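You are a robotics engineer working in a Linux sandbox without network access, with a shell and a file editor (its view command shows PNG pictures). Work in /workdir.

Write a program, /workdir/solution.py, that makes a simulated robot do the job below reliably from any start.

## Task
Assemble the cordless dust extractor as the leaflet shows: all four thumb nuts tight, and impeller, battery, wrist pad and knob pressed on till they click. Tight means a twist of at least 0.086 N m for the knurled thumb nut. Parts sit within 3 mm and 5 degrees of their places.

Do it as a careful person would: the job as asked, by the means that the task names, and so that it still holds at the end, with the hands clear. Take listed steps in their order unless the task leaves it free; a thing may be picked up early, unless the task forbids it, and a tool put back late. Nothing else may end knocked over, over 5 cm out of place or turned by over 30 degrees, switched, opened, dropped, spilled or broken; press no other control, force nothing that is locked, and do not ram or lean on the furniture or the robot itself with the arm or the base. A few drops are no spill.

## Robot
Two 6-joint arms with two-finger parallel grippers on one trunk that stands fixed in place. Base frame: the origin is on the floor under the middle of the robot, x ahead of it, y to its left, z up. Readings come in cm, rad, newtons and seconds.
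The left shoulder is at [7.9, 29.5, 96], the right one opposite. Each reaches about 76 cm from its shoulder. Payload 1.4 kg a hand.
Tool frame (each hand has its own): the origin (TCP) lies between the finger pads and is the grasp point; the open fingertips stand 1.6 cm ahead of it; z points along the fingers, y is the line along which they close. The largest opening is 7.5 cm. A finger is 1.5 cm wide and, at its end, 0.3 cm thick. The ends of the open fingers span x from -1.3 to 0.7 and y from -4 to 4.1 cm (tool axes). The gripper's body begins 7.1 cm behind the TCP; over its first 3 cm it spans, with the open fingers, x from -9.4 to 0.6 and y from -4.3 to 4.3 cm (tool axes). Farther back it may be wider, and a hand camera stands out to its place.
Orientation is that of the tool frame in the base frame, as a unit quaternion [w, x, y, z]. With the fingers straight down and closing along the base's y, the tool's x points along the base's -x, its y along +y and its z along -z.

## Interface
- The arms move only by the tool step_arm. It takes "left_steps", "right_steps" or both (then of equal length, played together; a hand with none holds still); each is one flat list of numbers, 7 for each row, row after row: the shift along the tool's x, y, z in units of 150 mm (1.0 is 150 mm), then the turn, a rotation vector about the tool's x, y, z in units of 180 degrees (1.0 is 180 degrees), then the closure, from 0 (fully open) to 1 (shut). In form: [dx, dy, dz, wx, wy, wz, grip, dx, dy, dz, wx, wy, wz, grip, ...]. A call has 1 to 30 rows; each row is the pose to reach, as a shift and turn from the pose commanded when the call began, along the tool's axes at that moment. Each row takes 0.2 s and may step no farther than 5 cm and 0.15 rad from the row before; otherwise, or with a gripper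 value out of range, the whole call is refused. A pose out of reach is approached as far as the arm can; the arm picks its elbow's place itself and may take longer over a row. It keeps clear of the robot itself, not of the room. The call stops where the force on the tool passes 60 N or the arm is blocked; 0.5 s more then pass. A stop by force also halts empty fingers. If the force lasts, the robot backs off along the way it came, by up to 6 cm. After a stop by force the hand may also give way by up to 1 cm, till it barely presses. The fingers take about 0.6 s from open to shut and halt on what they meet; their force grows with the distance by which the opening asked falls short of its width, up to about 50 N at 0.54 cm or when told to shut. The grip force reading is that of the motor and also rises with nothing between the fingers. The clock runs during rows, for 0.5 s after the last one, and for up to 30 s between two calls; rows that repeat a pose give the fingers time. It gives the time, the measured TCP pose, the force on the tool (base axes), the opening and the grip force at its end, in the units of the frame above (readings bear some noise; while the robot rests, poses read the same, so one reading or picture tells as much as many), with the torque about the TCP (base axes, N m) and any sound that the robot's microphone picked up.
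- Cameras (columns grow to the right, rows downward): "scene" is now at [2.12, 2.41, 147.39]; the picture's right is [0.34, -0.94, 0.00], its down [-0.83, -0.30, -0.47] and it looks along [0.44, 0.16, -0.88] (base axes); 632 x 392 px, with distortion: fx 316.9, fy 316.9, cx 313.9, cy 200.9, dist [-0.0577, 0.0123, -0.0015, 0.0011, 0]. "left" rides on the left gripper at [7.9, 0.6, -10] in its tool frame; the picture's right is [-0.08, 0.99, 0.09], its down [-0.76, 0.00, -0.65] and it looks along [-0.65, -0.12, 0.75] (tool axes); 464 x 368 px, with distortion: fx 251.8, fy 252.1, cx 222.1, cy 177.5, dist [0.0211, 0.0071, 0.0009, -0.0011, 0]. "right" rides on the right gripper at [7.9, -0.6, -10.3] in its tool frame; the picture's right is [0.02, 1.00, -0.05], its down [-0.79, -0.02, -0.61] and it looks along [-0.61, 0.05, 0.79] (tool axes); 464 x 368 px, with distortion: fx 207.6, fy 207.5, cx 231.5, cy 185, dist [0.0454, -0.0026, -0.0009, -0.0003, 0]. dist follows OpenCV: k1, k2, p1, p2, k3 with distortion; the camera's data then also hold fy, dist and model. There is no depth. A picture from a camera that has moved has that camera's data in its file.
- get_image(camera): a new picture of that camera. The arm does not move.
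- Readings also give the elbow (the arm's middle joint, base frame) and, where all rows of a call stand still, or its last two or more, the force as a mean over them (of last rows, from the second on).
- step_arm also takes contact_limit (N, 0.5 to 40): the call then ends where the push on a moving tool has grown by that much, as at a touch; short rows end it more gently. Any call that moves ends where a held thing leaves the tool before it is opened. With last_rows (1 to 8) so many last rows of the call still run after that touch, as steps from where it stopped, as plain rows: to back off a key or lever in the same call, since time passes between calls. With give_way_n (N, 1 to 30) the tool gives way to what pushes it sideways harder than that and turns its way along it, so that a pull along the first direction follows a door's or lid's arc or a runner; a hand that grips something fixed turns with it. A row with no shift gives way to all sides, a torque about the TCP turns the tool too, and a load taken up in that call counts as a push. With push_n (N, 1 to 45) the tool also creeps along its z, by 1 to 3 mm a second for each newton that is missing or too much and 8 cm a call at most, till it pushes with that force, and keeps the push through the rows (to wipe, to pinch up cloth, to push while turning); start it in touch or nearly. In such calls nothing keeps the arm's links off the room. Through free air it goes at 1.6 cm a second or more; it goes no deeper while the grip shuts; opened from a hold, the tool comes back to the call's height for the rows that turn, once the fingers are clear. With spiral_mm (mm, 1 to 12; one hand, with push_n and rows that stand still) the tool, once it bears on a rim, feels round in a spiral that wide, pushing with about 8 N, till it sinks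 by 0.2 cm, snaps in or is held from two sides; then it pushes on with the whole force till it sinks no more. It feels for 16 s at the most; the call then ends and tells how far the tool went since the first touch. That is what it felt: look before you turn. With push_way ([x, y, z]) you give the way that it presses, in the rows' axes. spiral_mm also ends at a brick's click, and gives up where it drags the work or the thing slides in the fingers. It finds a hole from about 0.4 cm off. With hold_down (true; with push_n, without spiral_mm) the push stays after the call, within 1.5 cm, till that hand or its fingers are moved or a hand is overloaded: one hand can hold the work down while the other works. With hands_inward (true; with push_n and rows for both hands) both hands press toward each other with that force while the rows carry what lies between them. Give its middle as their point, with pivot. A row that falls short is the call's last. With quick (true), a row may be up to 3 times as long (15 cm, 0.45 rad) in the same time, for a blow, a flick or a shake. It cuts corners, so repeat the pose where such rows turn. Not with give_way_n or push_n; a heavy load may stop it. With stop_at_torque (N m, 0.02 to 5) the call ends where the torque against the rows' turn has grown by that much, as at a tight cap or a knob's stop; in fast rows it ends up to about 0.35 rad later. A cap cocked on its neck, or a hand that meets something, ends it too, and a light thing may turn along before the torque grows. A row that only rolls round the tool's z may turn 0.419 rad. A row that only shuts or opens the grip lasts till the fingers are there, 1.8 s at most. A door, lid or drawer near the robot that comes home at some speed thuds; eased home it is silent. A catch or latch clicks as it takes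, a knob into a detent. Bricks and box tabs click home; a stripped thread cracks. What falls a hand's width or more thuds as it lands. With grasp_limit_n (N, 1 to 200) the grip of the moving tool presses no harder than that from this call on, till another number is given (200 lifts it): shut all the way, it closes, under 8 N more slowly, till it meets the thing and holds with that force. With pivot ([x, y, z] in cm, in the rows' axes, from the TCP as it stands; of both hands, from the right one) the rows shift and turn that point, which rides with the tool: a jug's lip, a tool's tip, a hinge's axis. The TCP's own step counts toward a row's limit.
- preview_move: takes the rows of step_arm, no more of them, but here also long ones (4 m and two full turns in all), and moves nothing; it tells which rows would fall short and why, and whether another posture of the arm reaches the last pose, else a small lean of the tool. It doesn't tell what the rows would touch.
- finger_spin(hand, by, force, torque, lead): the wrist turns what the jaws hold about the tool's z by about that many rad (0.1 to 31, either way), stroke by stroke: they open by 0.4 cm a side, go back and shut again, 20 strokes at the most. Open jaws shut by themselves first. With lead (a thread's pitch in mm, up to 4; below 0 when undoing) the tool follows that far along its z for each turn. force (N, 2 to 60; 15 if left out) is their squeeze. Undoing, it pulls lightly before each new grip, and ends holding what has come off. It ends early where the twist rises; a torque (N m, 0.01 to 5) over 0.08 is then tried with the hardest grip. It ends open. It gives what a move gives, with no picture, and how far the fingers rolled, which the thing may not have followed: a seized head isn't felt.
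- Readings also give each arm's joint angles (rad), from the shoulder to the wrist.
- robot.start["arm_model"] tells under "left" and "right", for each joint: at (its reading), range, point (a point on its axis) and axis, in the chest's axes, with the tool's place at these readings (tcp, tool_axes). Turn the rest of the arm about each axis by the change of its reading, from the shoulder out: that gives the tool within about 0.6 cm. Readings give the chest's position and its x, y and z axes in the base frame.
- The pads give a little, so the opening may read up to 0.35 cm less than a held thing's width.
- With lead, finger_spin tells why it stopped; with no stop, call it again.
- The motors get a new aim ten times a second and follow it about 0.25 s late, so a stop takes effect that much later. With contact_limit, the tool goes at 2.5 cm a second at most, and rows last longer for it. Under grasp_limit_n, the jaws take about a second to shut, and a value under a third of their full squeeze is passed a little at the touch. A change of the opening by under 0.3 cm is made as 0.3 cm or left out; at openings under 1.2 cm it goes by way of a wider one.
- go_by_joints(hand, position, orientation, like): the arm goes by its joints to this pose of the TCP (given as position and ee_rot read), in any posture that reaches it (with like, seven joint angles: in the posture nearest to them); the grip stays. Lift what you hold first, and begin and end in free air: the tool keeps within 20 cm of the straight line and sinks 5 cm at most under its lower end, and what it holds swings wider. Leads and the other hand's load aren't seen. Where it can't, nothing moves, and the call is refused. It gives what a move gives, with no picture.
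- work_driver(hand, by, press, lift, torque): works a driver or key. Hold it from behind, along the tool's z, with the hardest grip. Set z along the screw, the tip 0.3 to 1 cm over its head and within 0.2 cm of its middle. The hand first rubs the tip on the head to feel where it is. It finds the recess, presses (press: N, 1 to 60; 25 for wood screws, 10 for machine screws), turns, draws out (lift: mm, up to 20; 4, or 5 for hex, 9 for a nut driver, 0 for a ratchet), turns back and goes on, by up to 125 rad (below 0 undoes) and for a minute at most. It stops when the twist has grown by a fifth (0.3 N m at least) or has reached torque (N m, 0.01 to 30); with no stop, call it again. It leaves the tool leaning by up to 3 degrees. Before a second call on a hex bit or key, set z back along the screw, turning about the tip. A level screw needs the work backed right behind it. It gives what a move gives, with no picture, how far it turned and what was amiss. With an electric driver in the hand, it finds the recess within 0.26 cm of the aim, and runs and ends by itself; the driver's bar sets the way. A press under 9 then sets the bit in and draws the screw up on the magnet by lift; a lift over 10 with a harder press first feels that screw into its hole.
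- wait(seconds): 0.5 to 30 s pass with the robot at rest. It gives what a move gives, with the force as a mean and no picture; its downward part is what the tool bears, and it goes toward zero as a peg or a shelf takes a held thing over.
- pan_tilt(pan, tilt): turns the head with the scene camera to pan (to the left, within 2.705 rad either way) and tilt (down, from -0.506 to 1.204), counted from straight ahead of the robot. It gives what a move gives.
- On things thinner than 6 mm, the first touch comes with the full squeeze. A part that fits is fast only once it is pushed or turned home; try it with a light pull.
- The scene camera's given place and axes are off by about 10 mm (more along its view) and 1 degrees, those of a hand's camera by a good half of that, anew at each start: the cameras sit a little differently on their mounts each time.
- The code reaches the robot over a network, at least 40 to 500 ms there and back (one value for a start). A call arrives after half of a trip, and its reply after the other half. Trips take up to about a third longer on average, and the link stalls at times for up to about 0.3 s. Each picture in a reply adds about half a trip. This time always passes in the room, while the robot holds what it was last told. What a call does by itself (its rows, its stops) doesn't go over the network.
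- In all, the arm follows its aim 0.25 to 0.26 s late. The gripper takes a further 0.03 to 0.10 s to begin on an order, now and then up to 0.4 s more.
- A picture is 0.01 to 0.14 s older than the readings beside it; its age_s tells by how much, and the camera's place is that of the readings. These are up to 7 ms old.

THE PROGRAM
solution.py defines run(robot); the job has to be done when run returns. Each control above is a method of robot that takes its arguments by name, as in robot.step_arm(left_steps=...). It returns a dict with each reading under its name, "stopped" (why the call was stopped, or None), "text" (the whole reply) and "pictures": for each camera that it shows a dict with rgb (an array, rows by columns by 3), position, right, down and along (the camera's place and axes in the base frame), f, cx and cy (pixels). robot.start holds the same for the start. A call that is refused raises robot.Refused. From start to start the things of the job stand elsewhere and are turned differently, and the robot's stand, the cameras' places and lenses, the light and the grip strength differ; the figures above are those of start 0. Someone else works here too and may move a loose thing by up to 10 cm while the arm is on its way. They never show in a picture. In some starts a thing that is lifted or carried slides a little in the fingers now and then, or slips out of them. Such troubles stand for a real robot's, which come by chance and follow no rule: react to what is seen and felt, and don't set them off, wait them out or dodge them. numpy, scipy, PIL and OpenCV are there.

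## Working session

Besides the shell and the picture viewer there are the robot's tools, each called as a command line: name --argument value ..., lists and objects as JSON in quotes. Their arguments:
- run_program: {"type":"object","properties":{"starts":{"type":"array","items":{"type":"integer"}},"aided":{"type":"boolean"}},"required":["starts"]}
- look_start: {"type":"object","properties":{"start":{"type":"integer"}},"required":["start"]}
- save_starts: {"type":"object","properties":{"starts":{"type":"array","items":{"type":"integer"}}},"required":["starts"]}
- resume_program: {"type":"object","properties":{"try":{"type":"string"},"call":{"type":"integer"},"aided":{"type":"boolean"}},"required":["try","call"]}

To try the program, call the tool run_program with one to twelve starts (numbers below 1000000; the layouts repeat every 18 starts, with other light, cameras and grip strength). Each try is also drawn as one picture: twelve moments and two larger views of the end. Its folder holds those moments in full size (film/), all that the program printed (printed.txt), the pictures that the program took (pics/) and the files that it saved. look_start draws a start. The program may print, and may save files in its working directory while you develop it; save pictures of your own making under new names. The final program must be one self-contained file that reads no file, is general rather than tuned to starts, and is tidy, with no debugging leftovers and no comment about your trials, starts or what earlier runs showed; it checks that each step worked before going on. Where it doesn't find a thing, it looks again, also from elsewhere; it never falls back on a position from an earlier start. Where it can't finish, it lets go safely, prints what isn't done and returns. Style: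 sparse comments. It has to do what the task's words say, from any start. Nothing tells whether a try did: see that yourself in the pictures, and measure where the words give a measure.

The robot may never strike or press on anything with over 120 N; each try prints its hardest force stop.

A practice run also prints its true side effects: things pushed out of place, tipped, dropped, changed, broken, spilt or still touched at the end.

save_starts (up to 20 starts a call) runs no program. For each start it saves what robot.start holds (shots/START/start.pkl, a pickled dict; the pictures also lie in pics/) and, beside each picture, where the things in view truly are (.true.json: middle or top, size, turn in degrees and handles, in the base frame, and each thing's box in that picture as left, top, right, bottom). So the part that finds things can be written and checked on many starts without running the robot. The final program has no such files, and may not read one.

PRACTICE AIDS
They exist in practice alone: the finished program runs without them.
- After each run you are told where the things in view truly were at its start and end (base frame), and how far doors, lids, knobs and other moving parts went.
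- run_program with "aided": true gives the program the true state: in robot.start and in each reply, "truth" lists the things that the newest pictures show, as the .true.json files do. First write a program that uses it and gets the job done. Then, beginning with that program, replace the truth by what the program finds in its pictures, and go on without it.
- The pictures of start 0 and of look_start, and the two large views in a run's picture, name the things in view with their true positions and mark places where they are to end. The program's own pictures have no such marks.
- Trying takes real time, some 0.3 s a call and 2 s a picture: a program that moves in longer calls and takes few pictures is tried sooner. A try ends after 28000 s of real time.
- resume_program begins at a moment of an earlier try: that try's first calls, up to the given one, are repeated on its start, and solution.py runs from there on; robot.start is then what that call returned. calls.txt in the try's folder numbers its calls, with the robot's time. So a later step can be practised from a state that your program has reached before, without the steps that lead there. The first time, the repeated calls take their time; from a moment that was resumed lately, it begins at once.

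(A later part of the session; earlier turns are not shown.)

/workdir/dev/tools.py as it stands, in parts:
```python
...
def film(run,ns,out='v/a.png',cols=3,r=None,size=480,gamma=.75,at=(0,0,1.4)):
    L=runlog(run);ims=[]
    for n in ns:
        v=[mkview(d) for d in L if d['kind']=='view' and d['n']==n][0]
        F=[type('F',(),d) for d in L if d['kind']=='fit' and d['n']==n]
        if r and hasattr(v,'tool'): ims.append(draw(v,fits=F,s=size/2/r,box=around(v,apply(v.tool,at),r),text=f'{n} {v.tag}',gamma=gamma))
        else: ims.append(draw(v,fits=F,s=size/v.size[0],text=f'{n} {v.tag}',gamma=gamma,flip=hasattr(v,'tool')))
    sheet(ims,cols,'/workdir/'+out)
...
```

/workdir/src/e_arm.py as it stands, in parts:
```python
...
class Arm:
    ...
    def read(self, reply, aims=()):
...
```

```bash
cd /workdir; cat src/h_hands.py
```

```text
# ---------------------------------------------------------------- picking up, moving and setting down

HANDY = np.array([34, 0])
PLAIN_SIGHT = 100
FIRM = CHASSIS, PAD, KNOB, HOOD


def too_far(chassis):
    return max(apply(chassis, (*BAY, 0))[0] - 46, apply(chassis, (*FAN, 0))[0] - 45, 0)


def remoteness(T, easy=60):
    return max(min(norm((T[:3, 3] - shoulder(side))[:2]) for side in (1, -1)) - easy, 0)


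def burden(chassis):
    farthest = max(remoteness(chassis @ shift(*at), 53) for at in STUDS)
    aside = max(abs(chassis[1, 3]) - 7, 0)
    return too_far(chassis) + farthest + 0.4 * aside + 25 * wrap(yaw_of(chassis) - np.pi / 2, np.pi) ** 2


class Hands(Eyes):
    def move_chassis(self, T):
        for thing in self.things:
            if thing.seat is not None:
                thing.T = T @ thing.seat

    def lose(self, thing, point):
        self.things.remove(thing)
        self.last_seen[thing.kind] = np.r_[point[:2], self.level + 0.6]

    def miss(self, thing):
        self.lose(thing, thing.middle)
        raise Trouble(f"the {thing.kind.name} is not where it was")

    def assembly(self, kinds):
        """The fitted things of these kinds, and their shape on the chassis."""
        group = [t for t in self.things if t.seat is not None and t.kind in kinds]
        return group, [solid.moved(t.seat) for t in group for solid in t.kind.shape]

    def sight_base(self, view, kinds=FIRM, slack=0.5):
        """Finds where the chassis stands, by the fitted things of these kinds."""
        level = pose(rot_z(yaw_of(self.chassis.T)), (*self.chassis.T[:2, 3], self.level))
        group, shape = self.assembly(kinds)
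        others, prior = self.in_the_way(view, self.chassis.middle, *group), spread(slack, 0.05, 0.12, 3 * slack)
        if len(outline(view, shape, self.chassis.T, others)[0]) < PLAIN_SIGHT and self.active.held:
            fit = Fit(view, shape, self.chassis.T, spread(0.1, 0.05, 0.12, 0.5), others, (4, 2, 2), level)
            say("  base hidden", view.n, fit.share, fit.count, showgap(gap(fit.T, level))); dev_fit(view, CHASSIS, fit)  #dev
            self.move_chassis(fit.T if fit.share > 0.5 else self.chassis.T)
            return
        fit = Fit(view, shape, self.chassis.T, prior, others, (6, 4, 2, 2), level)
        if fit.share < 0.75:
            guesses = [level @ spin(turn * DEG) for turn in (0, -5, 5)]
            other = refine(view, shape, search(view, shape, guesses, prior, others) or fit, prior, others, level)
            fit = other if merit(other) > 1.15 * merit(fit) else fit
        say("  base", view.n, fit.share, fit.count, showgap(gap(fit.T, level))); dev_fit(view, CHASSIS, fit)  #dev
        if fit.share < (0.35 if norm(gap(fit.T, level)[:3]) < 0.4 else 0.55) or fit.count < 25:
            raise Trouble(f"the {kinds[0].name} is not where it was")
        self.move_chassis(fit.T)

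    def peek(self, arm, T, kinds):
        """Where the load would hide the chassis from the tool pose T, sights it from beside that pose."""
        shape, boxes = self.assembly(kinds)[1], self.obstacles(arm)

        def shown(tool):
            q = arm.cal.joints(tool, 0.03)
            if q is None or tool is not T and self.clearance(arm, q, arm.width, boxes) < 1:
                return 0
            view = arm.foresee(q)
            return len(outline(view, shape, self.chassis.T, [view.fingers, (arm.held.kind.shape, tool @ arm.held.grip)])[0])

        if shown(T) < 1.5 * PLAIN_SIGHT:
            beside = max((T, *(shift(*aside) @ T for radius in (6, 10) for aside in ring(radius, 1, n=8))), key=shown)
            say("PEEK", shown(T), shown(beside))  #dev
            self.travel(arm, beside)
            view = self.look(arm)
            self.sight_held(view, arm.held)
            self.sight_base(view, kinds)

    def sight_small(self, view, thing):
        kind, prior = thing.kind, spread(1, 0.03, 0.1, 5 if thing.lying else 0.1)

        def fit_near(T):
            return search(view, kind.shape, [T], prior, self.in_the_way(view, thing.middle, thing), 18, 2, (5, 3, 2))

        fit = fit_near(thing.T)
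        say("  loose", view.n, kind.name, fit and (round(float(fit.share), 2), int(fit.count), showgap(gap(fit.T, thing.T)))); dev_fit(view, kind, fit)  #dev
        screened = box_distances(packed([(self.shelf.T, SHELF.size)]), np.linspace(thing.middle, view.T[:3, 3], 30)).min() < 1
        if screened and not (fit and fit.share > 0.7 and fit.count > 40):
            return
        over = kind is NUT and not thing.lying and fit_near(thing.T @ pose(FINGERS_DOWN, kind.size[2] * UP))
        if over: say("    over", over.share, merit(over) / merit(fit))  #dev
        if fit and over and over.share > 0.6 and merit(over) > (0.97 if tilt_of(over.T) > 1 else 1.1) * merit(fit):
            thing.T = over.T
            raise Trouble("the thumb nut lies the other way up")
        if not fit or fit.share < (0.42 if thing.lying else 0.5):
            self.miss(thing)
        T = min(perched(kind, fit.T, fit.eye, packed(self.boxes(thing)), 0.2), default=fit.T,
                key=lambda at: off_line(at[:3, 3], thing.eye, thing.T[:3, 3]) + 0.2 * abs(at[2, 3] - thing.T[2, 3]))
        # A grazing view tells little about how far off the part is.
        ray, back = T[:3, 3] - fit.eye, gap(thing.T, T)[:3]
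        weighted = ray * [1, 1, 10]
        thing.T = shift(*ray * (weighted @ back) / (weighted @ ray)) @ T if abs(back[2]) < 0.45 else T

    def sight_large(self, view, thing):
        kind, others, prior = thing.kind, self.in_the_way(view, thing.middle, thing), spread(1, 0.4, 4, 6)
        fit = search(view, kind.shape, [thing.T], prior, others, 18, 2, (5, 3, 2))
        if fit and fit.share < 0.7:
            guesses = [thing.T @ spin(turn * DEG) for turn in range(-14, 15, 7)]
            fit = max(fit, search(view, kind.shape, guesses, prior, others, 45, 5) or fit, key=merit)
        fit = fit and refine(view, kind.shape, fit, prior, others)
        say("  loose", view.n, kind.name, fit and (round(float(fit.share), 2), int(fit.count), showgap(gap(fit.T, thing.T)))); dev_fit(view, kind, fit)  #dev
        if not fit or fit.share < 0.55:
            self.miss(thing)
        doubt, rest = min(((gap(T, fit.T) @ spread(9, 0.25, 1.3, 90) @ gap(T, fit.T), T)
                           for T in resting(kind, fit.T, fit.eye, self.board.T, 0.5)), key=lambda pair: pair[0])
        thing.T = Fit(view, kind.shape, rest, spread(1, 0.02, 0.3, 5), others, (4, 2, 2)).T if doubt < 9 else fit.T
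        say("    rest", doubt, showgap(gap(thing.T, rest)))  #dev

    def sight_held(self, view, thing):
        """Finds how the thing sits in the fingers."""
        kind, T, others = thing.kind, view.tool @ thing.grip, [view.fingers]
        prior = spread(0.5, 0.01, 0.2, 0.1) if kind.small else spread(0.5, 0.04, 1, 2)
        fit = Fit(view, kind.shape, T, prior, others, (6, 4, 2, 2))
        if fit.share < (0.7 if kind.small else 0.85):
            prior = spread(0.5, 0.05, 6, 0.1) if kind.small else spread(0.5, 0.4, 5, 5)
            guesses = [view.tool @ nudge(thing.grip, np.r_[0, 0, 0, 0, turn * DEG, 0]) for turn in (0, -8, 8)]
            other = max(fit, search(view, kind.shape, guesses, prior, others, 20) or fit, key=merit)
            other = other if kind.small else refine(view, kind.shape, other, prior, others, T)
            fit = other if other.share > fit.share + (0.15 if kind.small else 0.05) else fit
        say("  held", view.n, kind.name, fit.share, fit.count, showgap(gap(inv(view.tool) @ fit.T, thing.grip))); dev_fit(view, kind, fit)  #dev
        if fit.share < (0.28 if norm(gap(fit.T, T)[:3]) < 0.15 else 0.45):
            raise Trouble(f"the {kind.name} has shifted in the fingers")
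        thing.T, thing.grip = fit.T, inv(view.tool) @ fit.T

    def line_up(self, arm, sight, point, tolerance):
        """Hovers so that a dip lands a tool point as at the pose that sight gives; gives that pose."""
        spare = 0.0
        for attempt in range(9):
            goal = sight()
            miss, height = arm.landing(goal, point)[0], arm.height(goal, point)
            askew = abs(miss[3:]).max() > (1.5 + 0.2 * attempt) * DEG
            say("  line_up", showgap(miss), "height", height, "elbow", arm.q[2])  #dev
            if (0.25 if arm.held else -0.2) < height < 1.4 and norm(miss[:2]) < tolerance * (1.3 + 0.25 * attempt) and not askew:
                return goal
            spare += 0.2 * (height < 0.25)
            if not 0.25 < height < 1.4 or norm(miss[:2]) > 0.6 or askew:
                arm.hover(goal, point, spare)
            arm.trim(goal, point, tolerance)
        raise Trouble("the hand does not come to rest over its aim")

    def holds(self, thing, T, rise=None, ways=None, skip=None):
        """The least strain and its tool pose on a thing at T, by (arm, pitch, hold): to take it, or to put it there from rise."""
        kind, options = thing.kind, {}
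        boxes = {arm: self.obstacles(arm, thing, skip) for arm in self.arms}
        if ways is None:
            ways = itertools.product(self.arms, PITCHES, [hold for hold in kind.holds if not hold.lift])
        for arm, pitch, hold in ways:
            least, outward = np.inf, (T[:3, 3] - shoulder(arm.side)) * [1, 1, 0] @ T[:3, :3]
            opening = hold.letting_go if rise else hold.opening
            for tool in sorted(kind.turns @ hold.pose(kind.floor, pitch), key=lambda tool: tool[:3, 0] @ outward):
                strain = self.strain(arm, T @ tool, opening, boxes[arm], rise or kind.headroom, limit=least)
                if strain < least:
                    slant = (pitch / DEG - 10) ** 2 / 1200 + bool(rise) * max(abs(pitch / DEG - 5) - 25, 0) / 3
                    least, options[arm, pitch, hold] = strain, (strain + hold.cost + slant, tool)
        return options

    def any_holds(self, thing, skip=None):
        return self.holds(thing, thing.T, None, itertools.product(self.arms, PITCHES, thing.kind.holds), skip)

    @staticmethod
    def carry(takes, puts):
        """The easiest (strain, arm, hold, tool pose) that suits both ends of a carry."""
        return min(((takes[key][0] + puts[key][0], key[0], key[2], takes[key][1]) for key in takes if key in puts),
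                   key=lambda plan: plan[0], default=(np.inf, None, None, None))

    def grasp(self, arm, thing, hold, tool, sight):
        """Shuts the fingers on a thing whose pose sight mends from a view; tool is their pose on it.
        Tells whether they got all the way down."""
        kind, thing.hold = thing.kind, hold
        say("PICK", kind.name, arm.hand, show(thing.T), "pitch", np.arccos(-(thing.T @ tool)[2, 2]) / DEG, hold.cost); DEV["tag"] = "pick " + kind.name  #dev
        self.travel(arm, above(thing.T @ tool, kind.headroom), hold.opening)
        # Beside the board the last bit goes straight down, as a dip's arc would meet the board's edge.
        ledge = self.level + 0.05 - apply(thing.T @ tool, finger_points(hold.opening))[:, 2].min()
        ledge, looks = ledge * (ledge > 0.3), itertools.count()

        def aim():
            before = thing.T
            sight(self.look(arm))
            if not kind.small and thing.seat is None:
                thing.T = nudge(before, gap(thing.T, before) / max(next(looks), 1))
            q = arm.cal.joints(thing.T @ tool)
            if q is None or self.clearance(arm, q, hold.opening, self.obstacles(arm, thing), True) < -0.1:
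                raise Trouble(f"the {kind.name} needs another hold")
            return shift(z=ledge) @ thing.T @ tool

        goal = self.line_up(arm, aim, TIPS, 0.05 + (0.04 if kind.small else 0.07) * hold.slack)
        if ledge:
            arm.dip(goal, TIPS)
            goal = shift(z=-ledge) @ goal
            arm.glide(shift(z=0.1) @ goal, pace=0.25)
            say("  ledge", ledge, showgap(gap(arm.tool, goal)))  #dev
        grounded = not kind.floor + hold.lift
        arm.dip(goal, TIPS, 3 * grounded)
        say("  dipped", showgap(gap(arm.tool, goal)))  #dev
        landed = arm.tool
        short = grounded * (landed[2, 3] - goal[2, 3])
        if short < 0.4:
            thing.T = slide_to(thing.T, thing.T[2, 3] + min(short, 0.2), (landed @ arm.cal.mount)[:3, 3])
        arm.grip(0, kind.squeeze)
        say("  gripped", arm.width, arm.reply[arm.hand + "_grasp_force"], showgap(gap(arm.tool, landed)))  #dev
        if not thing.fills(arm.width):
            if kind in (DAMPER, NUT, KNOB):
                self.lose(thing, thing.middle)
            raise Trouble(f"the fingers missed the {kind.name}")
        thing.grip = inv(landed) @ thing.T
        thing.grip[1, 3] -= (thing.grip @ tool)[1, 3]
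        return short < 0.4

    def pick(self, arm, thing, hold, tool):
        sight = self.sight_small if thing.kind.small else self.sight_large
        sound = self.grasp(arm, thing, hold, tool, lambda view: sight(view, thing))
        arm.held = thing
        arm.rise(thing.kind.headroom)
        return sound

    @staticmethod
    def release(arm, rise):
        thing = arm.held
        thing.T = arm.tool @ thing.grip
        arm.grip(thing.hold.letting_go)
        arm.held = thing.grip = None
        arm.rise(rise)

    def turned_to_suit(self, arm, T, rise):
        """Of the poses that are alike to T for the held thing, the turn that is easiest on the arm."""
        thing, boxes = arm.held, self.obstacles(arm)
        strains = [self.strain(arm, T @ turn @ inv(thing.grip), thing.hold.letting_go, boxes, rise, 0.4) for turn in thing.kind.turns]
        if min(strains) == np.inf:
            raise Trouble(f"the {thing.kind.name} cannot be put there as it is held")
        return thing.kind.turns[np.argmin(strains)]

    def set_down(self, arm, goal):
        """Lands the tool at goal and lets go."""
        rise = arm.held.kind.headroom
        say("SET DOWN", arm.held.kind.name, show(goal @ arm.held.grip)); DEV["tag"] = "set down"  #dev
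        self.travel(arm, shift(z=rise) @ goal)
        arm.glide(shift(z=0.8) @ goal, pace=1.0)
        arm.dip(goal, TIPS, 3)
        self.release(arm, rise)

    def spots(self, thing):
        """Free places on the board for a thing, from the robot's front outward."""
        kind = thing.kind
        radius = norm(np.subtract(kind.size[:2], kind.size[3])) + kind.size[3]
        points = apply(self.board.T, lattice((-12, 11, 24), (-36, 36, 73), (BOARD.size[2], BOARD.size[2], 1)))
        lanes = [(shift(*rot_z(bearing) @ [-too_far(self.chassis.T), 0, 0]) @ self.chassis.T, CHASSIS.size) for bearing in (-0.7, 0, 0.7)]
        room = box_distances(packed([*self.boxes(thing)[2:], *lanes]), points + 0.2 * UP).min(0) - radius
        spots = []
        for point in sorted(points[room > (1.8 if kind.small else 0.8)], key=lambda p: norm(p[:2] - HANDY)):
            if len(spots) < 10 and all(norm(point - spot) > 5.5 for spot in spots):
                spots.append(point)
        return spots

    def put_aside(self, arm):
        thing = arm.held
        for spot, yaw in itertools.product(sorted(self.spots(thing), key=lambda p: norm(p - thing.middle)), (0, 1, 2)):
            with contextlib.suppress(Trouble):
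                T = pose(rot_z(yaw_of(thing.T) + yaw), spot)
                goal = T @ self.turned_to_suit(arm, T, thing.kind.headroom) @ inv(thing.grip)
                break
        else:
            raise Trouble(f"there is no free place for the {thing.kind.name}")
        self.set_down(arm, goal)

    def relay(self, thing, puts, limit=np.inf):
        """Moves a thing to a free place, if it can be to one from which it can be taken as one of puts asks.
        Does nothing, and gives False, unless the strain of that is under limit."""
        kind, takes, plans = thing.kind, self.any_holds(thing), []
        takes = dict(sorted(takes.items(), key=lambda item: item[1][0])[:12])
        for spot, yaw in itertools.product(self.spots(thing) if takes else (), np.arange(0, 360 / kind.fold, 30) * DEG):
            T = pose(rot_z(yaw), spot)
            strain, *plan = self.carry(takes, self.holds(thing, T, ways=takes))
            if strain < np.inf:
                otherwise = 80 + norm(spot[:2] - HANDY) if norm(spot - thing.middle) > 8 else np.inf
                onward = min(self.carry(self.holds(thing, T, ways=puts), puts)[0], otherwise)
                plans += [(strain / 2 + onward, *plan, T)] * bool(onward < limit)
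        if plans:
            _, arm, hold, tool, T = min(plans, key=lambda plan: plan[0])
            self.pick(arm, thing, hold, tool)
            self.set_down(arm, T @ self.turned_to_suit(arm, T, kind.headroom) @ inv(thing.grip))
        return bool(plans)

    def hindrances(self, thing):
        """The loose neighbours that keep the fingers from a thing."""
        near = [t for t in self.things if t is not thing and t.seat is None and norm(t.middle - thing.middle) < 18]
        return (t for t in near if self.any_holds(thing, t))

    def stand_up(self, thing):
        """Rights a small part: the fingers take it leaning one way and set it down leaning the other.
        One that lies too awkwardly for that is first moved out. False if neither can be done."""
        kind, tilt = thing.kind, tilt_of(thing.T)
        foot, top = foot_of(kind, thing.T), np.arctan2(thing.T[1, 2], thing.T[0, 2])
        yaws = np.arange(24) * np.pi / 12
        # Each way of facing the part, with how far its top is then tipped forward.
        facings = [(yaw, s * np.pi) for yaw in yaws[::2] for s in (1, -1)] if tilt > 3 else [(top, tilt), (top + np.pi, -tilt)]
        facings += [(yaw, -lean) for yaw, lean in facings if kind is DAMPER]
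        anyhow = [dataclasses.replace(hold, width=1.15 * hold.width, give=0.7) for hold in kind.holds if hold.lift]
        spots, boxes = [tuple(spot) for spot in self.spots(thing)], {arm: self.obstacles(arm, thing) for arm in self.arms}

        def at(hold, point, yaw, pitch):
            return pose(rot_z(yaw), point) @ hold.pose(0, pitch)

        @functools.cache
        def strain(arm, hold, *where):
            return self.strain(arm, at(hold, *where), hold.opening, boxes[arm], kind.headroom) + hold.cost

        def plans(holds, ways):
            for arm, hold, (facing, lean), before, after in itertools.product(self.arms, holds, ways, PITCHES, PITCHES):
                left, first = lean + before - after, strain(arm, hold, tuple(foot), facing, before)
                upright = abs(left) < 21 * DEG
                if first == np.inf or not upright and abs(abs(left) - np.pi / 2) > 21 * DEG:
                    continue
                for spot, yaw in itertools.product(spots, yaws[::2]):
                    cost = first + strain(arm, hold, spot, yaw, after) + 6 * abs(wrap(left, np.pi / 2)) + abs(before) + abs(after)
                    if cost < np.inf and not upright:
                        cost += 20 + strain(arm, kind.holds[1], spot, yaw, -np.sign(left) * PITCHES[-1] * (holds is not anyhow))
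                    if cost < np.inf:
                        yield cost, arm, hold, (foot, facing, before), (spot, yaw, after)

        found = list(plans(kind.holds[1:4:2], facings)) or list(plans(anyhow, [(yaw, np.pi / 2) for yaw in yaws]))
        if not found:
            return False
        cost, arm, hold, source, target = min(found, key=lambda plan: plan[0])
        say("STAND UP", cost, tilt / DEG, np.array([*source[1:], *target[1:]]) / DEG)  #dev
        self.pick(arm, thing, hold, inv(thing.T) @ at(hold, *source))
        self.set_down(arm, at(hold, *target))
        self.lose(thing, thing.middle)
        return True

    def pulls(self, body, handles, skip):
        """Each short, free pull of the chassis or of a loose part: how much it helps, the handle, and the way."""
        hx, hy, _, corner = body.kind.size
        sole = np.vstack([oblong(hx, hy, 0.5, corner=corner), lattice((-hx, hx, 20), (0.6 - hy, hy - 0.6, 25), (0.5, 0.5, 1)),
                          lattice((0.6 - hx, hx - 0.6, 18), (-hy, hy, 2), (0.5, 0.5, 1))])
        load, ill = ([t for t in self.things if t.seat is not None], burden) if body is self.chassis else ([body], remoteness)
        boxes = packed(self.boxes(skip, *load)[2:])
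        needed = np.minimum(box_distances(boxes, apply(body.T, sole)).min(1) - 0.15, np.where(boxes[1][:, 0] > 0.3, 2, 1.1))

        def overhang(T):
            return max(0.9, (abs(apply(inv(self.board.T) @ T, sole)[:, :2]) - BOARD.size[:2]).max())

        yield 0, None, None
        for handle, bearing in itertools.product(handles, np.arange(-60, 61, 12) * DEG):
            T, way = flat(body.T), rot_z(bearing) @ [-1, 0, 0]
            for length in range(1, 7):
                point = apply(T, (*handle.seat[:2, 3], 0))
                lever = point - T[:3, 3]
                T = shift(*point + way) @ spin(np.cross(lever, way)[2] / (hy * hy + lever @ lever)) @ shift(*-point) @ T
                if overhang(T) > overhang(body.T) or (box_distances(boxes, apply(T, sole)).min(1) < np.maximum(needed, 0.3)).any():
                    break
                yield ill(body.T) - ill(T) - 0.1 * length, handle, way * length

    def best_pull(self, body, handles, skip=None):
        return max(self.pulls(body, handles, skip), key=lambda pull: pull[0])

    def rake(self, thing):
        """Draws a flat part nearer with the shut fingertips on top of it; False if that cannot help."""
        hx, hy, top, _ = thing.kind.boxes[0][1]
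        seats = [shift(*at) for at in lattice((1.4 - hx, hx - 1.4, 4), (1.4 - hy, hy - 1.4, 4), (top, top, 1))]
        spots = sorted((Thing(SPOT, thing.T @ seat, seat=seat) for seat in seats), key=lambda spot: spot.T[0, 3])[:5]
        takes = {spot: self.holds(spot, spot.T) for spot in spots}
        gain, spot, way = self.best_pull(thing, filter(takes.get, spots))
        if gain < 1:
            return False
        strain, arm, hold, tool = self.carry(takes[spot], takes[spot])
        say("RAKE", round(strain), spot.seat[:2, 3], way[:2], hold.lean, round(remoteness(thing.T), 1)); DEV["tag"] = "rake"  #dev
        self.travel(arm, above(spot.T @ tool, SPOT.headroom), hold.opening)
        self.sight_large(self.look(arm), thing)
        goal = thing.T @ spot.seat @ tool
        arm.glide(shift(z=0.8) @ goal, pace=1.0)
        arm.dip(goal, TIPS, 4)
        say("  raking", showgap(gap(arm.tool, goal)), arm.q)  #dev
        arm.follow(arm.line(shift(*way) @ arm.tool, 0.3), extra=arm.bearing(2 * unit(way) - 5 * UP, TIPS))
        say("  raked", showgap(gap(arm.tool, goal)), self.look(arm) and truth_of(thing.kind.name))  #dev
        arm.rise(SPOT.headroom)
        thing.T = shift(*way) @ thing.T
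        self.take_stock()
        return True

    def drag(self, handle, way):
        """Pulls the chassis by a handle, bit by bit, as long as that helps; False if the handle cannot be got at."""
        def sight(view):
            self.sight_base(view, (*FIRM, FRAME), 1.5)
            handle.T = self.chassis.T @ handle.seat

        handle.T = self.chassis.T @ handle.seat
        takes, start = self.holds(handle, handle.T), self.chassis.T
        self.move_chassis(shift(*way) @ start)
        _, arm, hold, tool = self.carry(takes, self.holds(handle, self.chassis.T @ handle.seat, ways=takes))
        self.move_chassis(start)
        if arm is None:
            return False
        self.grasp(arm, handle, hold, tool, sight)
        first, handle.grip = arm.tool, None
        for _ in range(7):
            gain, _, way = self.best_pull(self.chassis, [handle])
            if gain < 0.7:
                break
            before = arm.tool
            T = shift(*(gap(before, first)[:3] + unit(way) * min(norm(way), 2.5))[:2]) @ first
            if arm.cal.joints(T, 0.1) is None:
                break
            arm.follow(arm.line(T, 0.4), extra=arm.bearing(3 * unit(way), TIPS))
            self.move_chassis(shift(*gap(arm.tool, before)[:2]) @ self.chassis.T)
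            sight(self.look(arm))
            say("DRAG", handle.seat[:2, 3], way, show(self.chassis.T), showgap(gap(arm.tool, T)))  #dev
        arm.relax()
        arm.grip(hold.opening)
        arm.rise(handle.kind.headroom)
        sight(self.look(arm))
        return True

    def draw_near(self, clear_way):
        """Slides the chassis toward the robot, by a stud or the impeller's hub, as far as that helps and the way is free."""
        for _ in range(6):
            handles = self.assembly([IMPELLER])[0] or [Thing(STUD, None, seat=shift(*at)) for at in STUDS]
            urgent = clear_way and too_far(self.chassis.T) > 4.5
            handles += [Thing(PIN, None, seat=shift(*SHAFT))] * bool(urgent)
            gain, handle, way = self.best_pull(self.chassis, handles)
            if gain > 2.5:
                if not self.drag(handle, way):
                    return
                continue
            blocking = [t for t in self.things if urgent and t.seat is None and t.kind not in (FRAME, IMPELLER)
                        and self.best_pull(self.chassis, handles, t)[0] > 3]
            if not blocking or not self.relay(blocking[0], {}):
                return
```

```bash
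cd /workdir; W=210 dev/lg 036_start128 80 200 | head -40; echo ...; W=210 dev/lg 036_start128 665 790 | head -50
```

```text
 87.9 STEP 0 damper real 158
 87.9 PICK stud right (53.47 -1.88 77.38 | 0 0.0 y-44.6) pitch 30.0 0.0
 127.4 DRAG [ 3.58 -0.98] [-2.43 -1.76 0. ] (50.40 0.45 77.40 | 0.2 0.2 y-49.0) [5.2 3.4 -0.5 | 0.6 -1.0 0.3]
 130.7 DRAG [ 3.58 -0.98] [-0.91 -0.41 0. ] (49.94 0.37 77.40 | 0.3 0.2 y-50.0) [4.0 2.9 -0.6 | 0.6 -0.7 0.1]
 132.9 DRAG [ 3.58 -0.98] [-0.91 -0.41 0. ] (49.47 0.11 77.41 | 0.3 0.1 y-51.9) [3.3 1.1 -0.5 | 0.4 -0.4 -0.4]
 138.6 PICK damper left (36.90 10.68 77.38 | 0 0.0 y0.0) pitch 20.02 0.0
 192.5 PECK 0 height 4.12 [1.3 0.4 41.2 | 0 0 0.2] TRUE(0.4 1.8 40.0 y11 t7)
...
 665.0 !! left None {'heard': 'snap'}
 665.0 press 44 -0.03 ['TRUE(0.3 0.4 -0.3 y113 t0)']
 669.8 CONFIRM 136 impeller (0.85, 98, 0.05, 1.0) TRUE(0.3 0.4 -0.3 y113 t0)
 669.8 STEP 6 nut real 1409
 669.8 PICK knob's shaft right (47.61 -7.57 77.45 | 0.1 0.1 y-52.2) pitch 19.92 0.0
 694.8 DRAG [ 4.6 -6.2] [-1.62 1.18 0. ] (48.82 1.10 77.48 | 0.2 -0.2 y-57.8) [0.9 0.3 0.3 | 0.3 -0.1 -0.1]
 700.6 PICK knob left (36.50 4.90 77.38 | -0.1 0.1 y-0.0) pitch 15.09 0.0
 721.5 TROUBLE the knob is not where it was
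 730.7 PICK knob's shaft right (46.27 -6.28 77.38 | 0 0.0 y-57.9) pitch 20.0 0.0
 748.6 DRAG [ 4.6 -6.2] [-2. 3.46 0. ] (48.43 2.21 77.46 | 0.2 0 y-63.5) [0.6 -4.9 -0.2 | -0.4 0.3 -0.4]
 753.1 DRAG [ 4.6 -6.2] [-1. 1.73 0. ] (48.03 3.47 77.51 | 0.1 0 y-69.8) [-1.4 -0.4 0.2 | -0.3 0.4 -0.2]
 759.0 PICK nut right (52.59 -22.20 76.48 | 0 0 y-0.1) pitch 25.04 0.0
```

```bash
cd /workdir; grep -v "^ *[0-9.]* *call" runs/036_start128/out.txt | awk '$1>=1140 && $1<=1275' | cut -c1-200 | head -90
```

```text
1141.8    trim [-1.0 -0.3 0.0 mm | -0.2 0.4 0.0] [ 0.34  7.39 -0.    4.43 -0.49  0.31]
1143.6    trim [-0.3 0.2 0.0 mm | -0.2 0.3 0.0] [ 0.36  5.62 -0.    0.52 -0.54  0.3 ]
1143.6   held 180 thumb nut 0.91 98 [0.3 -0.1 -0.2 mm | 0.0 0.0 -0.0]
1143.6   base 180 0.68 183 [0.6 -0.4 0.5 mm | -0.3 0.1 -0.1]
1143.6   line_up [0.5 -0.0 0.0 mm | -0.2 0.3 -0.0] height 0.32 elbow 0.89
1146.6   held 181 thumb nut 0.92 100 [0.0 0.1 -0.1 mm | 0.0 0.0 -0.0]
1146.6   base 181 0.61 165 [-0.0 -0.3 0.1 mm | -0.2 0.1 0.1]
1146.6 GAUGE [-3.9 -1.8 -0.6 mm | 0.3 -0.0 -0.1] [-3.5 -3.1 0.0 mm | 0.3 -0.0 -0.1] TRUE(-3.4 -2.2 -0.3 mm y-41 t0) [ 0.22 -0.83 -0.51]
1149.3   held 182 thumb nut 0.89 99 [0.1 -0.0 -0.1 mm | -0.0 0.0 0.0]
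1149.3 PULL 182 [0.3 0.2 1.8 mm | 0.1 -0.1 0.0] 0.62 0.42 TRUE(-3.4 -2.2 2.0 mm y-41 t0) [0]
1149.3   held 183 thumb nut 0.9 100 [-0.0 -0.0 0.0 mm | -0.0 0.0 0.0]
1149.3   base 183 0.62 173 [0.4 0.3 1.7 mm | -0.2 0.0 0.0]
1149.3   line_up [4.2 -2.0 -0.0 mm | -0.1 0.2 0.1] height 0.0 elbow 0.89
1156.3    trim [2.3 1.2 0.0 mm | 0.2 -0.3 -0.0] [ -0.27  11.73  -0.   -11.65   0.24  -0.12]
1158.1    trim [0.4 0.0 0.0 mm | -0.1 0.1 -0.0] [-0.28 11.88 -0.   -1.69  0.18 -0.04]
1158.1   held 184 thumb nut 0.86 96 [0.2 0.0 -0.1 mm | -0.0 0.0 0.0]
1158.1   base 184 0.66 166 [-0.4 0.7 0.3 mm | -0.2 -0.0 -0.4]
1158.1   line_up [0.2 0.5 0.0 mm | 0.0 -0.1 -0.5] height 0.8 elbow 0.85
1162.7   blind [0.9 -0.9 0.1 mm | -0.3 -0.1 0.4]
1162.7   held 185 thumb nut 0.93 103 [-0.3 -0.1 0.2 mm | 0.0 0.0 -0.0]
1162.7   base 185 0.6 160 [-0.1 -0.7 -0.3 mm | -0.2 0.2 0.4]
1162.7 PECK 0 height 0.1 [0.7 -0.7 1.0 mm | -0.1 -0.2 -0.0] TRUE(0.4 -0.4 1.0 mm y-40 t0)
1166.1   started 0.48 0.1 TRUE(0.4 -0.4 1.0 mm y-67 t0)
1169.4   base 188 1.0 36 [-1.3 -1.4 -0.1 mm | 0.0 0.0 0.7]
1169.4 CONFIRM 188 thumb nut (0.96, 109, 0.08, 0.1) TRUE(0.4 -0.4 1.0 mm y-67 t0)
1169.4 TIGHTEN left 30.0 1.6
1169.4 travel right (25.91 -47.94 97.65 | 4.7 -3.2 y-34.4) short 0.0 ends 1.61 12.12
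1176.8 travel left (54.29 1.84 86.85 | 27.5 7.9 y16.0) short 0.0 ends 12.16 1.02
1181.6   base 189 0.85 158 [1.4 2.8 0.8 mm | -0.1 -0.1 -0.6]
1186.0 TROUBLE the fingers missed a thumb nut
1191.1 travel left (25.91 47.94 97.65 | 4.7 3.2 y34.4) short 0.0 ends 3.55 12.12
1196.8   board 0.96 [0.3 -0.3 -0.1 mm | -0.0 -0.0 0.0]
1196.8   stock chassis 0.87 762 [1.7 -0.6 -0.4 mm | 0.2 0.0 0.8]
1196.8   stock wrist pad 0.92 236 [0.3 -0.3 0.1 mm | -0.0 -0.0 0.2]
1196.8   stock hood 0.91 395 [0.3 -0.4 0.0 mm | -0.1 0.0 0.1]
1196.8   stock filter 0.81 302 [0.5 -0.3 -0.1 mm | 0.0 0.0 0.0]
1196.8   stock grille 0.82 310 [0.3 -0.3 0.0 mm | -0.1 0.1 0.1]
1196.8   stock battery 1.0 188 [-0.7 -0.8 -0.0 mm | 0.0 -0.1 -0.9]
1196.8 TIGHTEN left 30.0 1.6
1198.8 travel left (54.41 2.04 86.87 | 27.5 8.0 y16.3) short 0.0 ends 12.2 1.02
1203.6   base 191 0.87 164 [0.6 1.7 0.2 mm | -0.1 0.0 0.7]
1208.2 TROUBLE the fingers missed a thumb nut
1213.3 travel left (25.91 47.94 97.65 | 4.7 3.2 y34.4) short 0.0 ends 3.39 12.12
1218.3   board 0.95 [0.3 -0.3 -0.1 mm | -0.0 -0.0 0.0]
1218.3   stock chassis 0.87 768 [1.9 -2.4 -0.3 mm | 0.2 -0.1 0.0]
1218.3   stock wrist pad 0.93 237 [0.2 -0.3 0.1 mm | -0.0 0.0 0.1]
1218.3   stock hood 0.91 396 [0.3 -0.4 0.0 mm | -0.1 0.1 0.1]
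1218.3   stock filter 0.81 303 [0.5 -0.3 -0.1 mm | -0.0 0.0 -0.0]
1218.3   stock grille 0.82 309 [0.3 -0.2 0.0 mm | -0.1 0.1 0.1]
1218.3   stock battery 1.0 188 [-0.7 -0.8 -0.0 mm | 0.0 -0.1 -0.9]
1218.3 TIGHTEN left 30.0 1.4
1220.3 travel left (54.47 2.41 86.87 | 28.5 2.5 y5.1) short 0.0 ends 12.3 1.01
1225.2   base 193 0.86 148 [0.6 -2.6 0.5 mm | -0.1 0.0 -0.5]
1242.7   base 194 0.83 171 [1.2 -0.9 0.8 mm | -0.3 -0.1 -0.5]
1242.7   TWIST 0.2 [0.11, 0.1, 0.13, 0.07, 0.08] TRUE(0.4 -0.4 -0.0 mm y180 t0)
1248.9   stroke 0.42 0.09 1.67 [-1.0 5.9 -2.6 mm | 0.7 0.5 1.1]
1253.8   base 195 0.81 171 [0.2 0.3 0.7 mm | -0.2 -0.0 0.6]
1259.9   stroke 0.64 0.09 1.75 [-0.8 4.9 -1.5 mm | 0.5 0.4 0.8]
1264.8   base 196 0.74 184 [-1.0 -15.3 0.5 mm | -0.3 0.0 9.5]
1268.2 TROUBLE the fingers missed a thumb nut
1272.7 travel left (25.91 47.94 97.65 | 4.7 3.2 y34.4) short 0.0 ends 3.87 12.12
```

```bash
cd /workdir; cat src/e_arm.py; cat dev/rp; dev/rp 036_start128 1176 1187 | cut -c1-260
```

```text
# ---------------------------------------------------------------- one arm

class Trouble(Exception):
    """A step did not go as planned."""


class Arm:
    """Drives an arm by its joints, allowing for their friction and play. q is where the links stand."""

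    PLAY = np.array([2.6, 1.0, 0.3, 0.8, 1.8, 2.0]) * 1e-3
    DRAG = np.array([8, 30, 15, 17, 18, 20]) * 1e-3
    STIFFNESS = np.array([80, 80, 80, 10, 10, 10.0])

    def __init__(self, robot, hand, sounds):
        self.robot, self.hand, self.side = robot, hand, 1 if hand == "left" else -1
        self.motor = read_joints(hand, self.side, robot.start)
        self.q, self.aim, self.load = self.motor.copy(), self.motor.copy(), 0.0
        self.trail = np.outer([0, 1, -1], self.DRAG)
        self.stick = self.trail.copy()
        self.width = self.opening = robot.start[hand + "_grip_width"]
        self.first_view = View(robot.start["pictures"].get(hand) or robot.get_image(camera=hand)["pictures"][hand])
        self.cal = Calibration(self.side, inv(forward(self.side, self.q)) @ self.first_view.given)
        self.held, self.sounds, self.twist, self.bound_for = None, sounds, 0.0, self.tool
        self.adrift = self.hemmed_in = False

    @property
    def tool(self):
        return self.cal.tool(self.q)

    def read(self, reply, aims=()):
        self.reply = reply  #dev
        self.motor = read_joints(self.hand, self.side, reply)
        self.q = np.clip(self.q, self.motor - self.PLAY, self.motor + self.PLAY)
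        self.width = reply[self.hand + "_grip_width"]
        self.twist = reply[self.hand + "_wrist_torque"][2]
        self.sounds.append(str(reply.get("heard", "")))
        why = reply["stopped"] or next((f"{key}: {reply[key]}" for key in reply if "out of reach" in key), None)
        self.hemmed_in = "robot's body" in reply["text"]
        dev_reply(self, reply)  #dev
        if why:
            self.aim, self.adrift = self.motor - self.load, True
            short = aims and not reply["stopped"] and re.search(r"row (\d+):.*?short by ([\d.]+) cm", why)
            if short:  # unlike a stop, this leaves the motors pressing
                before, row = aims[int(short[1]) - 1:][:2]
                length = norm(gap(forward(self.side, row), forward(self.side, before))[:3])
                self.aim = row + (before - row) * float(short[2]) / max(length, float(short[2]), 0.01)
            raise Trouble(why)

    def resync(self):
        """After a stop, gives the robot an outright pose again for later rows to count from."""
        T = forward(self.side, self.motor)
        with contextlib.suppress(self.robot.Refused):
            reply = self.robot.go_by_joints(hand=self.hand, position=T[:3, 3].tolist(), orientation=to_quaternion(T[:3, :3]),
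                                            like=np.insert(self.motor, 2, 0).tolist())
            self.aim, self.adrift = self.motor - self.load, False
            self.read(reply)

    def play(self, aims, opening=None, **options):
        """Sends the motors through these aims, plus what it takes to bear the load; the fingers move toward the end."""
        rows, last = [], self.aim
        for aim in aims:
            step = gap(forward(self.side, aim), forward(self.side, last))
            parts = int(max(norm(step[:3]) / 4.5, norm(step[3:]) / 0.14)) + 1
            rows += [last + (aim - last) * (k + 1) / parts for k in range(parts)]
            last = aim
        for first in range(0, len(rows), 30):
            origin, aims, steps = inv(forward(self.side, self.aim + self.load)), [self.aim, *rows[first:first + 30]], []
            self.load = self.bearing(self.held.kind.weight * UP, self.held.grip[:3, 3]) if self.held else 0.0
            for row, self.aim in enumerate(aims[1:], first):
                self.opening = self.opening if opening is None or row < len(rows) - 7 else opening
                T = origin @ forward(self.side, self.aim + self.load)
                steps += [*T[:3, 3] / 15, *rotvec(T[:3, :3]) / np.pi, np.clip(1 - self.opening / 7.5, 0, 1)]
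            self.read(self.robot.step_arm(**{self.hand + "_steps": [float(x) for x in steps]}, **options), aims)

    def ease(self, aim):
        """Nears an aim ever more slowly, so that the motors do not overshoot it."""
        self.play([aim + (self.aim - aim) * left for left in (0.5, 0.25, 0.11, 0.04, 0)])

    def relax(self):
        """Lets a push die away."""
        self.play(np.linspace(self.aim, self.motor, 3 + int(abs(self.aim - self.motor).max() / 0.015))[1:])

    def back_off(self):
        """Draws away from the robot's own body."""
        self.play([self.aim + np.linalg.lstsq(self.jacobian(TIPS), [2, 0, 1, 0, 0, 0], rcond=None)[0]])

    def follow(self, path, opening=None, extra=0.0):
        """Leads the links along a path of joint angles, each motor aiming ahead by its friction."""
        aims, way, turn, last = [], np.zeros(6, int), self.q.copy(), self.q.copy()
        for q in path:
            now = np.where(abs(q - last) > 0.0006, np.sign(q - last), way).astype(int)
            turn = np.where(now != way, last, turn)
            way, last = now, np.where((q - last) * now > 0, q, last)
            aims.append(q + way * self.PLAY + self.trail[way, range(6)])
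        before = self.motor
        self.play(np.array(aims) + extra, opening)
        ran = (abs(last - turn) > 0.02) & (abs(self.motor - before) > 0.008)
        if not np.any(extra):
            self.q = np.where(ran, self.motor - way * self.PLAY, self.q)
            lag = way * np.clip(way * (self.aim - self.motor), 0.4 * self.DRAG, 1.8 * self.DRAG)
            self.trail[way, range(6)] += 0.5 * ran * (lag - self.trail[way, range(6)])

    def sweep(self, q0, q1, pace=4.0):
        """Rows of an even joint move in steps of up to pace cm, easing off at the end."""
        poses = [forward(self.side, q0 + (q1 - q0) * k / 6) for k in range(7)]
        steps = np.array([gap(a, b) for a, b in zip(poses[1:], poses)])
        n = int(6 * max(norm(steps[:, :3], axis=1).max(), norm(steps[:, 3:], axis=1).max() * 31) / pace) + 1
        return [q0 + (q1 - q0) * k / n for k in (*range(1, n), n - 0.4, n - 0.1, n)]

    def line(self, T, pace=2.0):
        """Rows of a straight move of the tool, as far as it can go."""
        start, path = self.tool, []
        step = gap(T, start)
        n = int(max(norm(step[:3]), 31 * norm(step[3:])) / pace) + 1
        for k in (*range(1, n), n - 0.4, n - 0.1, n):
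            q = self.cal.joints(nudge(start, step * k / n), 0.02)
            if q is None:
                break
            path.append(q)
        return path or [self.q]

    def glide(self, T, pace):
        self.follow(self.line(T, pace))

    def rise(self, height, pace=2.0):
        """Goes straight up; where the arm is too short for that, the shoulder does the rest."""
        goal = above(self.tool, height)
        path = self.line(goal, pace)
        lacking = goal[2, 3] - self.cal.tool(path[-1])[2, 3]
        if lacking > 0.3:
            path += self.sweep(path[-1], self.raised(path[-1], lacking), pace)
        self.follow(path)

    def grip(self, opening, squeeze=200):
        self.play([self.motor] * (3 if opening else 7), opening, grasp_limit_n=float(squeeze))

    def jacobian(self, point):
        return jacobian(self.side, self.q, apply(forward(self.side, self.q), point))

    def landing(self, goal, point):
        """For a tool point that is to land as at goal by a dip of the shoulder alone:
        the miss as things stand, and the joint steps that mend it."""
        tool = self.tool
        here = apply(tool, point)
        error = np.r_[apply(goal, point) - here, gap(goal, tool)[3:]]
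        J = self.jacobian(point)
        weight = np.array([100, 100, 100, 50, 50, 150])
        steps = np.linalg.lstsq(np.vstack([J * weight[:, None], np.diag([100, 0, 1e5, 20, 20, 20])]),
                                np.r_[error * weight, np.zeros(6)], rcond=None)[0]
        return error - J[:, 1] * error[2] / J[2, 1], steps

    def height(self, goal, point):
        return (apply(self.tool, point) - apply(goal, point))[2]

    def raised(self, q, height):
        """Joint angles q with the shoulder alone lifting the tool by height."""
        return q + np.eye(6)[1] * height / jacobian(self.side, q)[2, 1]

    def undip(self, height):
        self.follow(self.sweep(self.q, self.raised(self.q, height), 1.0))

    def hover(self, goal, point, spare):
        """Comes straight down to where a short dip leads to goal."""
        q = self.cal.joints(goal)
        if q is None:
            raise Trouble("the place is out of reach")
        arc = jacobian(self.side, q)[:3, 1]
        height = np.clip(0.45 * abs(arc[2]) / norm(arc[:2]), 0.45, 0.85) + spare
        start = self.cal.tool(self.raised(q, height))
        if self.height(goal, point) < 1.5:
            self.rise(2 - self.height(goal, point), pace=1.0)
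        if norm(gap(start, self.tool)[:2]) > 0.4 or self.height(goal, point) > 3.5:
            self.glide(shift(z=min(self.height(goal, point), 2.8) - height) @ start, pace=1.0)
        self.glide(start, pace=0.7)
        if self.height(goal, point) > height + 0.45:
            self.dip(shift(z=height) @ goal, point)

    def trim(self, goal, point, tolerance):
        """Mends the landing with the joints that move in fine steps."""
        start = self.q
        for attempt in range(6):
            miss, steps = self.landing(goal, point)
            say("   trim", showgap(miss), steps * 1e3)  #dev
            way = (np.sign(steps) * (abs(steps) > [0.0012, 9, 9, tolerance / 30, tolerance / 25, 0.007])).astype(int)
            near = norm(miss[:2]) < tolerance * (1 + 0.15 * attempt) and abs(miss[5]) < 0.009
            if near or not way.any() or self.height(goal, point) < 0.2:
                return
            wanted = np.where(way, self.q + steps + way * self.PLAY, self.motor)
            self.ease(wanted + self.stick[way, range(6)])
            lead = way * (self.stick[way, range(6)] + 0.6 * (wanted - self.motor))
            self.stick[way, range(6)] = way * np.clip(lead, 0.3 * self.DRAG, 2.2 * self.DRAG)
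        if norm(miss[:2]) > 0.2 and abs(self.q - start).max() < 0.001:
            self.stick = np.outer([0, 1, -1], self.DRAG)
            raise Trouble("something holds the hand up")

    def bearing(self, force, point):
        """How far ahead the motors must aim for a tool point to bear with this force."""
        return self.jacobian(point)[:3].T @ force / 100 / self.STIFFNESS

    def dip(self, goal, point, force=0.0):
        """Lowers the shoulder alone till the tool point is at its goal, and bears on it."""
        step = self.bearing(-force * UP, point)[1] - self.height(goal, point) / self.jacobian(point)[2, 1]
        aims = np.tile(self.motor, (5, 1))
        aims[:, 1] = self.q[1] + self.PLAY[1] + self.trail[1, 1] + step * np.array([0.25, 0.5, 0.75, 1, 1])
        self.play(aims)

    def lower(self, T, point):
        self.follow(self.line(T, 0.4), extra=self.bearing(-2 * UP, point))

    def look(self):
        reply = self.robot.get_image(camera=self.hand)
        self.sounds.append(str(reply.get("heard", "")))
        if "heard" in reply: say("  !! look", reply["heard"])  #dev
        view = View(reply["pictures"][self.hand])
        view.q, view.width = self.q.copy(), self.width
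        self.place(view)  #dev
        dev_view(self, view, reply)  #dev
        return self.place(view)

    def foresee(self, q):
        """A stand-in for the view from joint angles q, good for telling what it would show."""
        view = copy.copy(self.first_view)
        view.q, view.width = q, self.width
        return self.place(view)

    def place(self, view):
        view.tool = self.cal.tool(view.q)
        view.T = view.tool @ self.cal.mount
        view.fingers = (finger_shape(round(view.width, 2)), view.tool)
        return view

    def learn_fingers(self, view):
        """Notes where the camera sees its own fingers."""
        camera, view.T = view.T, self.cal.mount
        shape, prior = view.fingers[0], spread(0.8, 0.8, 1, 1)
        if self.cal.finger_fits:
            fit = Fit(view, shape, np.eye(4), prior)
        else:
            fit = search(view, shape, [shift(z=z) for z in (-0.7, 0, 0.7)], prior, radius=30, reaches=(10, 7, 4, 3, 2))
        if fit and fit.share > 0.5:
            cov = np.linalg.inv(fit.info / 10 + prior) + np.linalg.inv(spread(0.03, 0.03, 0.3, 0.3))
            self.cal.finger_fits.append((inv(view.T) @ fit.T, np.linalg.inv(cov)))
        view.T = camera
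        return fit


#!/usr/bin/env python3
# rp RUN FROM TO : replies
import sys; A=sys.argv[1:]; exec(open('/workdir/dev/tools.py').read())
for d in runlog(A[0]):
    if d['kind']=='reply' and float(A[1])<=d['clock']<=float(A[2]):
        r=d['r'];h=d['hand']; print('%.1f'%d['clock'],'a-m',*((d['aim']-d['motor'])*1e3).round(0).astype(int),'F',*np.round(r[h+'_wrist_force']).astype(int),'w',r[h+'_grip_width'],r[h+'_grasp_force'],show(d['tool']),r.get('heard',''))
1176.8 a-m 0 2 -2 -2 2 7 F 0 0 0 w 3.19 0.0 (25.95 47.98 97.99 | 5.3 3.8 y37.6) 
1181.6 a-m 9 41 -48 -1 16 20 F -8 5 0 w 3.19 0.1 (54.10 1.90 86.98 | 27.6 7.9 y16.0) 
1183.8 a-m -7 26 -1 -21 -11 -13 F -8 4 1 w 3.19 0.7 (53.79 2.54 84.06 | 26.0 8.7 y21.6) 
1186.0 a-m -6 1 1 6 -2 19 F 5 -4 1 w 2.39 30.1 (53.85 2.50 84.09 | 26.3 8.5 y21.6) 
```

```bash
cd /workdir; sed -n 1,200p dev/tools.py | grep -n "^def " ; ls runs/036_start128 | head -30; ls runs/036_start128/pics | tail -3
```

```text
5:def load(p): return pickle.load(open(p,'rb'))
6:def draw(view,items=(),fits=(),s=3,box=None,others=(),text='',gamma=1.,flip=True):
24:def around(view,P,r):
26:def rectify(view,T,z,hx,hy,s=40,grid=True,gamma=1.):
34:def tpose(t): return pose(rot_z(t['yaw']*DEG),[*t['centre'][:2],t['foot_top_z'][0]])
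35:def true_things(s):
40:def true_of(s,name): return [t for t in true_things(s) if name in t['name']]
42:def tune(make,P,free,obs,prior,iters=4,reaches=(3,2),bias=True,verbose=True):
65:def calset(run):
72:def oldcal(s,h):
75:def runlog(run):
81:def mkview(d):
85:def views(run,tag=None,ns=None): return [mkview(d) for d in runlog(run) if d['kind']=='view' and (tag is None or d['tag']==tag) and (ns is None or d['n'] in ns)]
86:def film(run,ns,out='v/a.png',cols=3,r=None,size=480,gamma=.75,at=(0,0,1.4)):
97:def say(*a): print(*[round(float(x),2) if isinstance(x,(float,np.floating)) else x for x in a])
98:def keep(*a,**k): pass
101:def surveyed(run,cls=None):
109:def middle_of(k,T): return Thing(k,T).middle
calls.txt
cp_s00.pkl
cp_s01.pkl
cp_s02.pkl
cp_s03.pkl
cp_s04.pkl
cp_s05.pkl
cp_s06.pkl
cp_s07.pkl
cp_s08.pkl
cp_s09.pkl
cp_s10.pkl
cp_s11.pkl
cp_s12.pkl
cp_s13.pkl
cp_s14.pkl
cp_s15.pkl
film
film.png
log.pk
out.txt
pics
printed.txt
solution.py
996_scene.png
999_right.json
999_right.png
```

```bash
cd /workdir; sed -n 75,96p dev/tools.py; python3 - <<'E'
exec(open('/workdir/dev/tools.py').read())
film('036_start128',[189,191,193,194,195,196],cols=3,size=464)
E
```

```text
def runlog(run):
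    run=glob.glob(f'/workdir/runs/{run}')[0];out=[]
    with open(run+'/log.pk','rb') as f:
        while True:
            try: out.append(pickle.load(f))
            except Exception: return out
def mkview(d):
    v=View({**d['pic'],'rgb':cv2.imdecode(d['pic']['rgb'],1)});v.T=d['T'];v.n=d['n'];v.truth=d['truth'];v.tag=d['tag'];v.hand=d['hand'];v.d=d
    if 'tool' in d: v.q,v.tool,v.width=d['q'],d['tool'],d['width'];v.fingers=(finger_shape(round(v.width,2)),v.tool)
    return v
def views(run,tag=None,ns=None): return [mkview(d) for d in runlog(run) if d['kind']=='view' and (tag is None or d['tag']==tag) and (ns is None or d['n'] in ns)]
def film(run,ns,out='v/a.png',cols=3,r=None,size=480,gamma=.75,at=(0,0,1.4)):
    L=runlog(run);ims=[]
    for n in ns:
        v=[mkview(d) for d in L if d['kind']=='view' and d['n']==n][0]
        F=[type('F',(),d) for d in L if d['kind']=='fit' and d['n']==n]
        if r and hasattr(v,'tool'): ims.append(draw(v,fits=F,s=size/2/r,box=around(v,apply(v.tool,at),r),text=f'{n} {v.tag}',gamma=gamma))
        else: ims.append(draw(v,fits=F,s=size/v.size[0],text=f'{n} {v.tag}',gamma=gamma,flip=hasattr(v,'tool')))
    sheet(ims,cols,'/workdir/'+out)
class Fake:
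    Refused=Exception
    def __init__(s,n=0): s.start=load(f'/workdir/shots/{n}/start.pkl')
```

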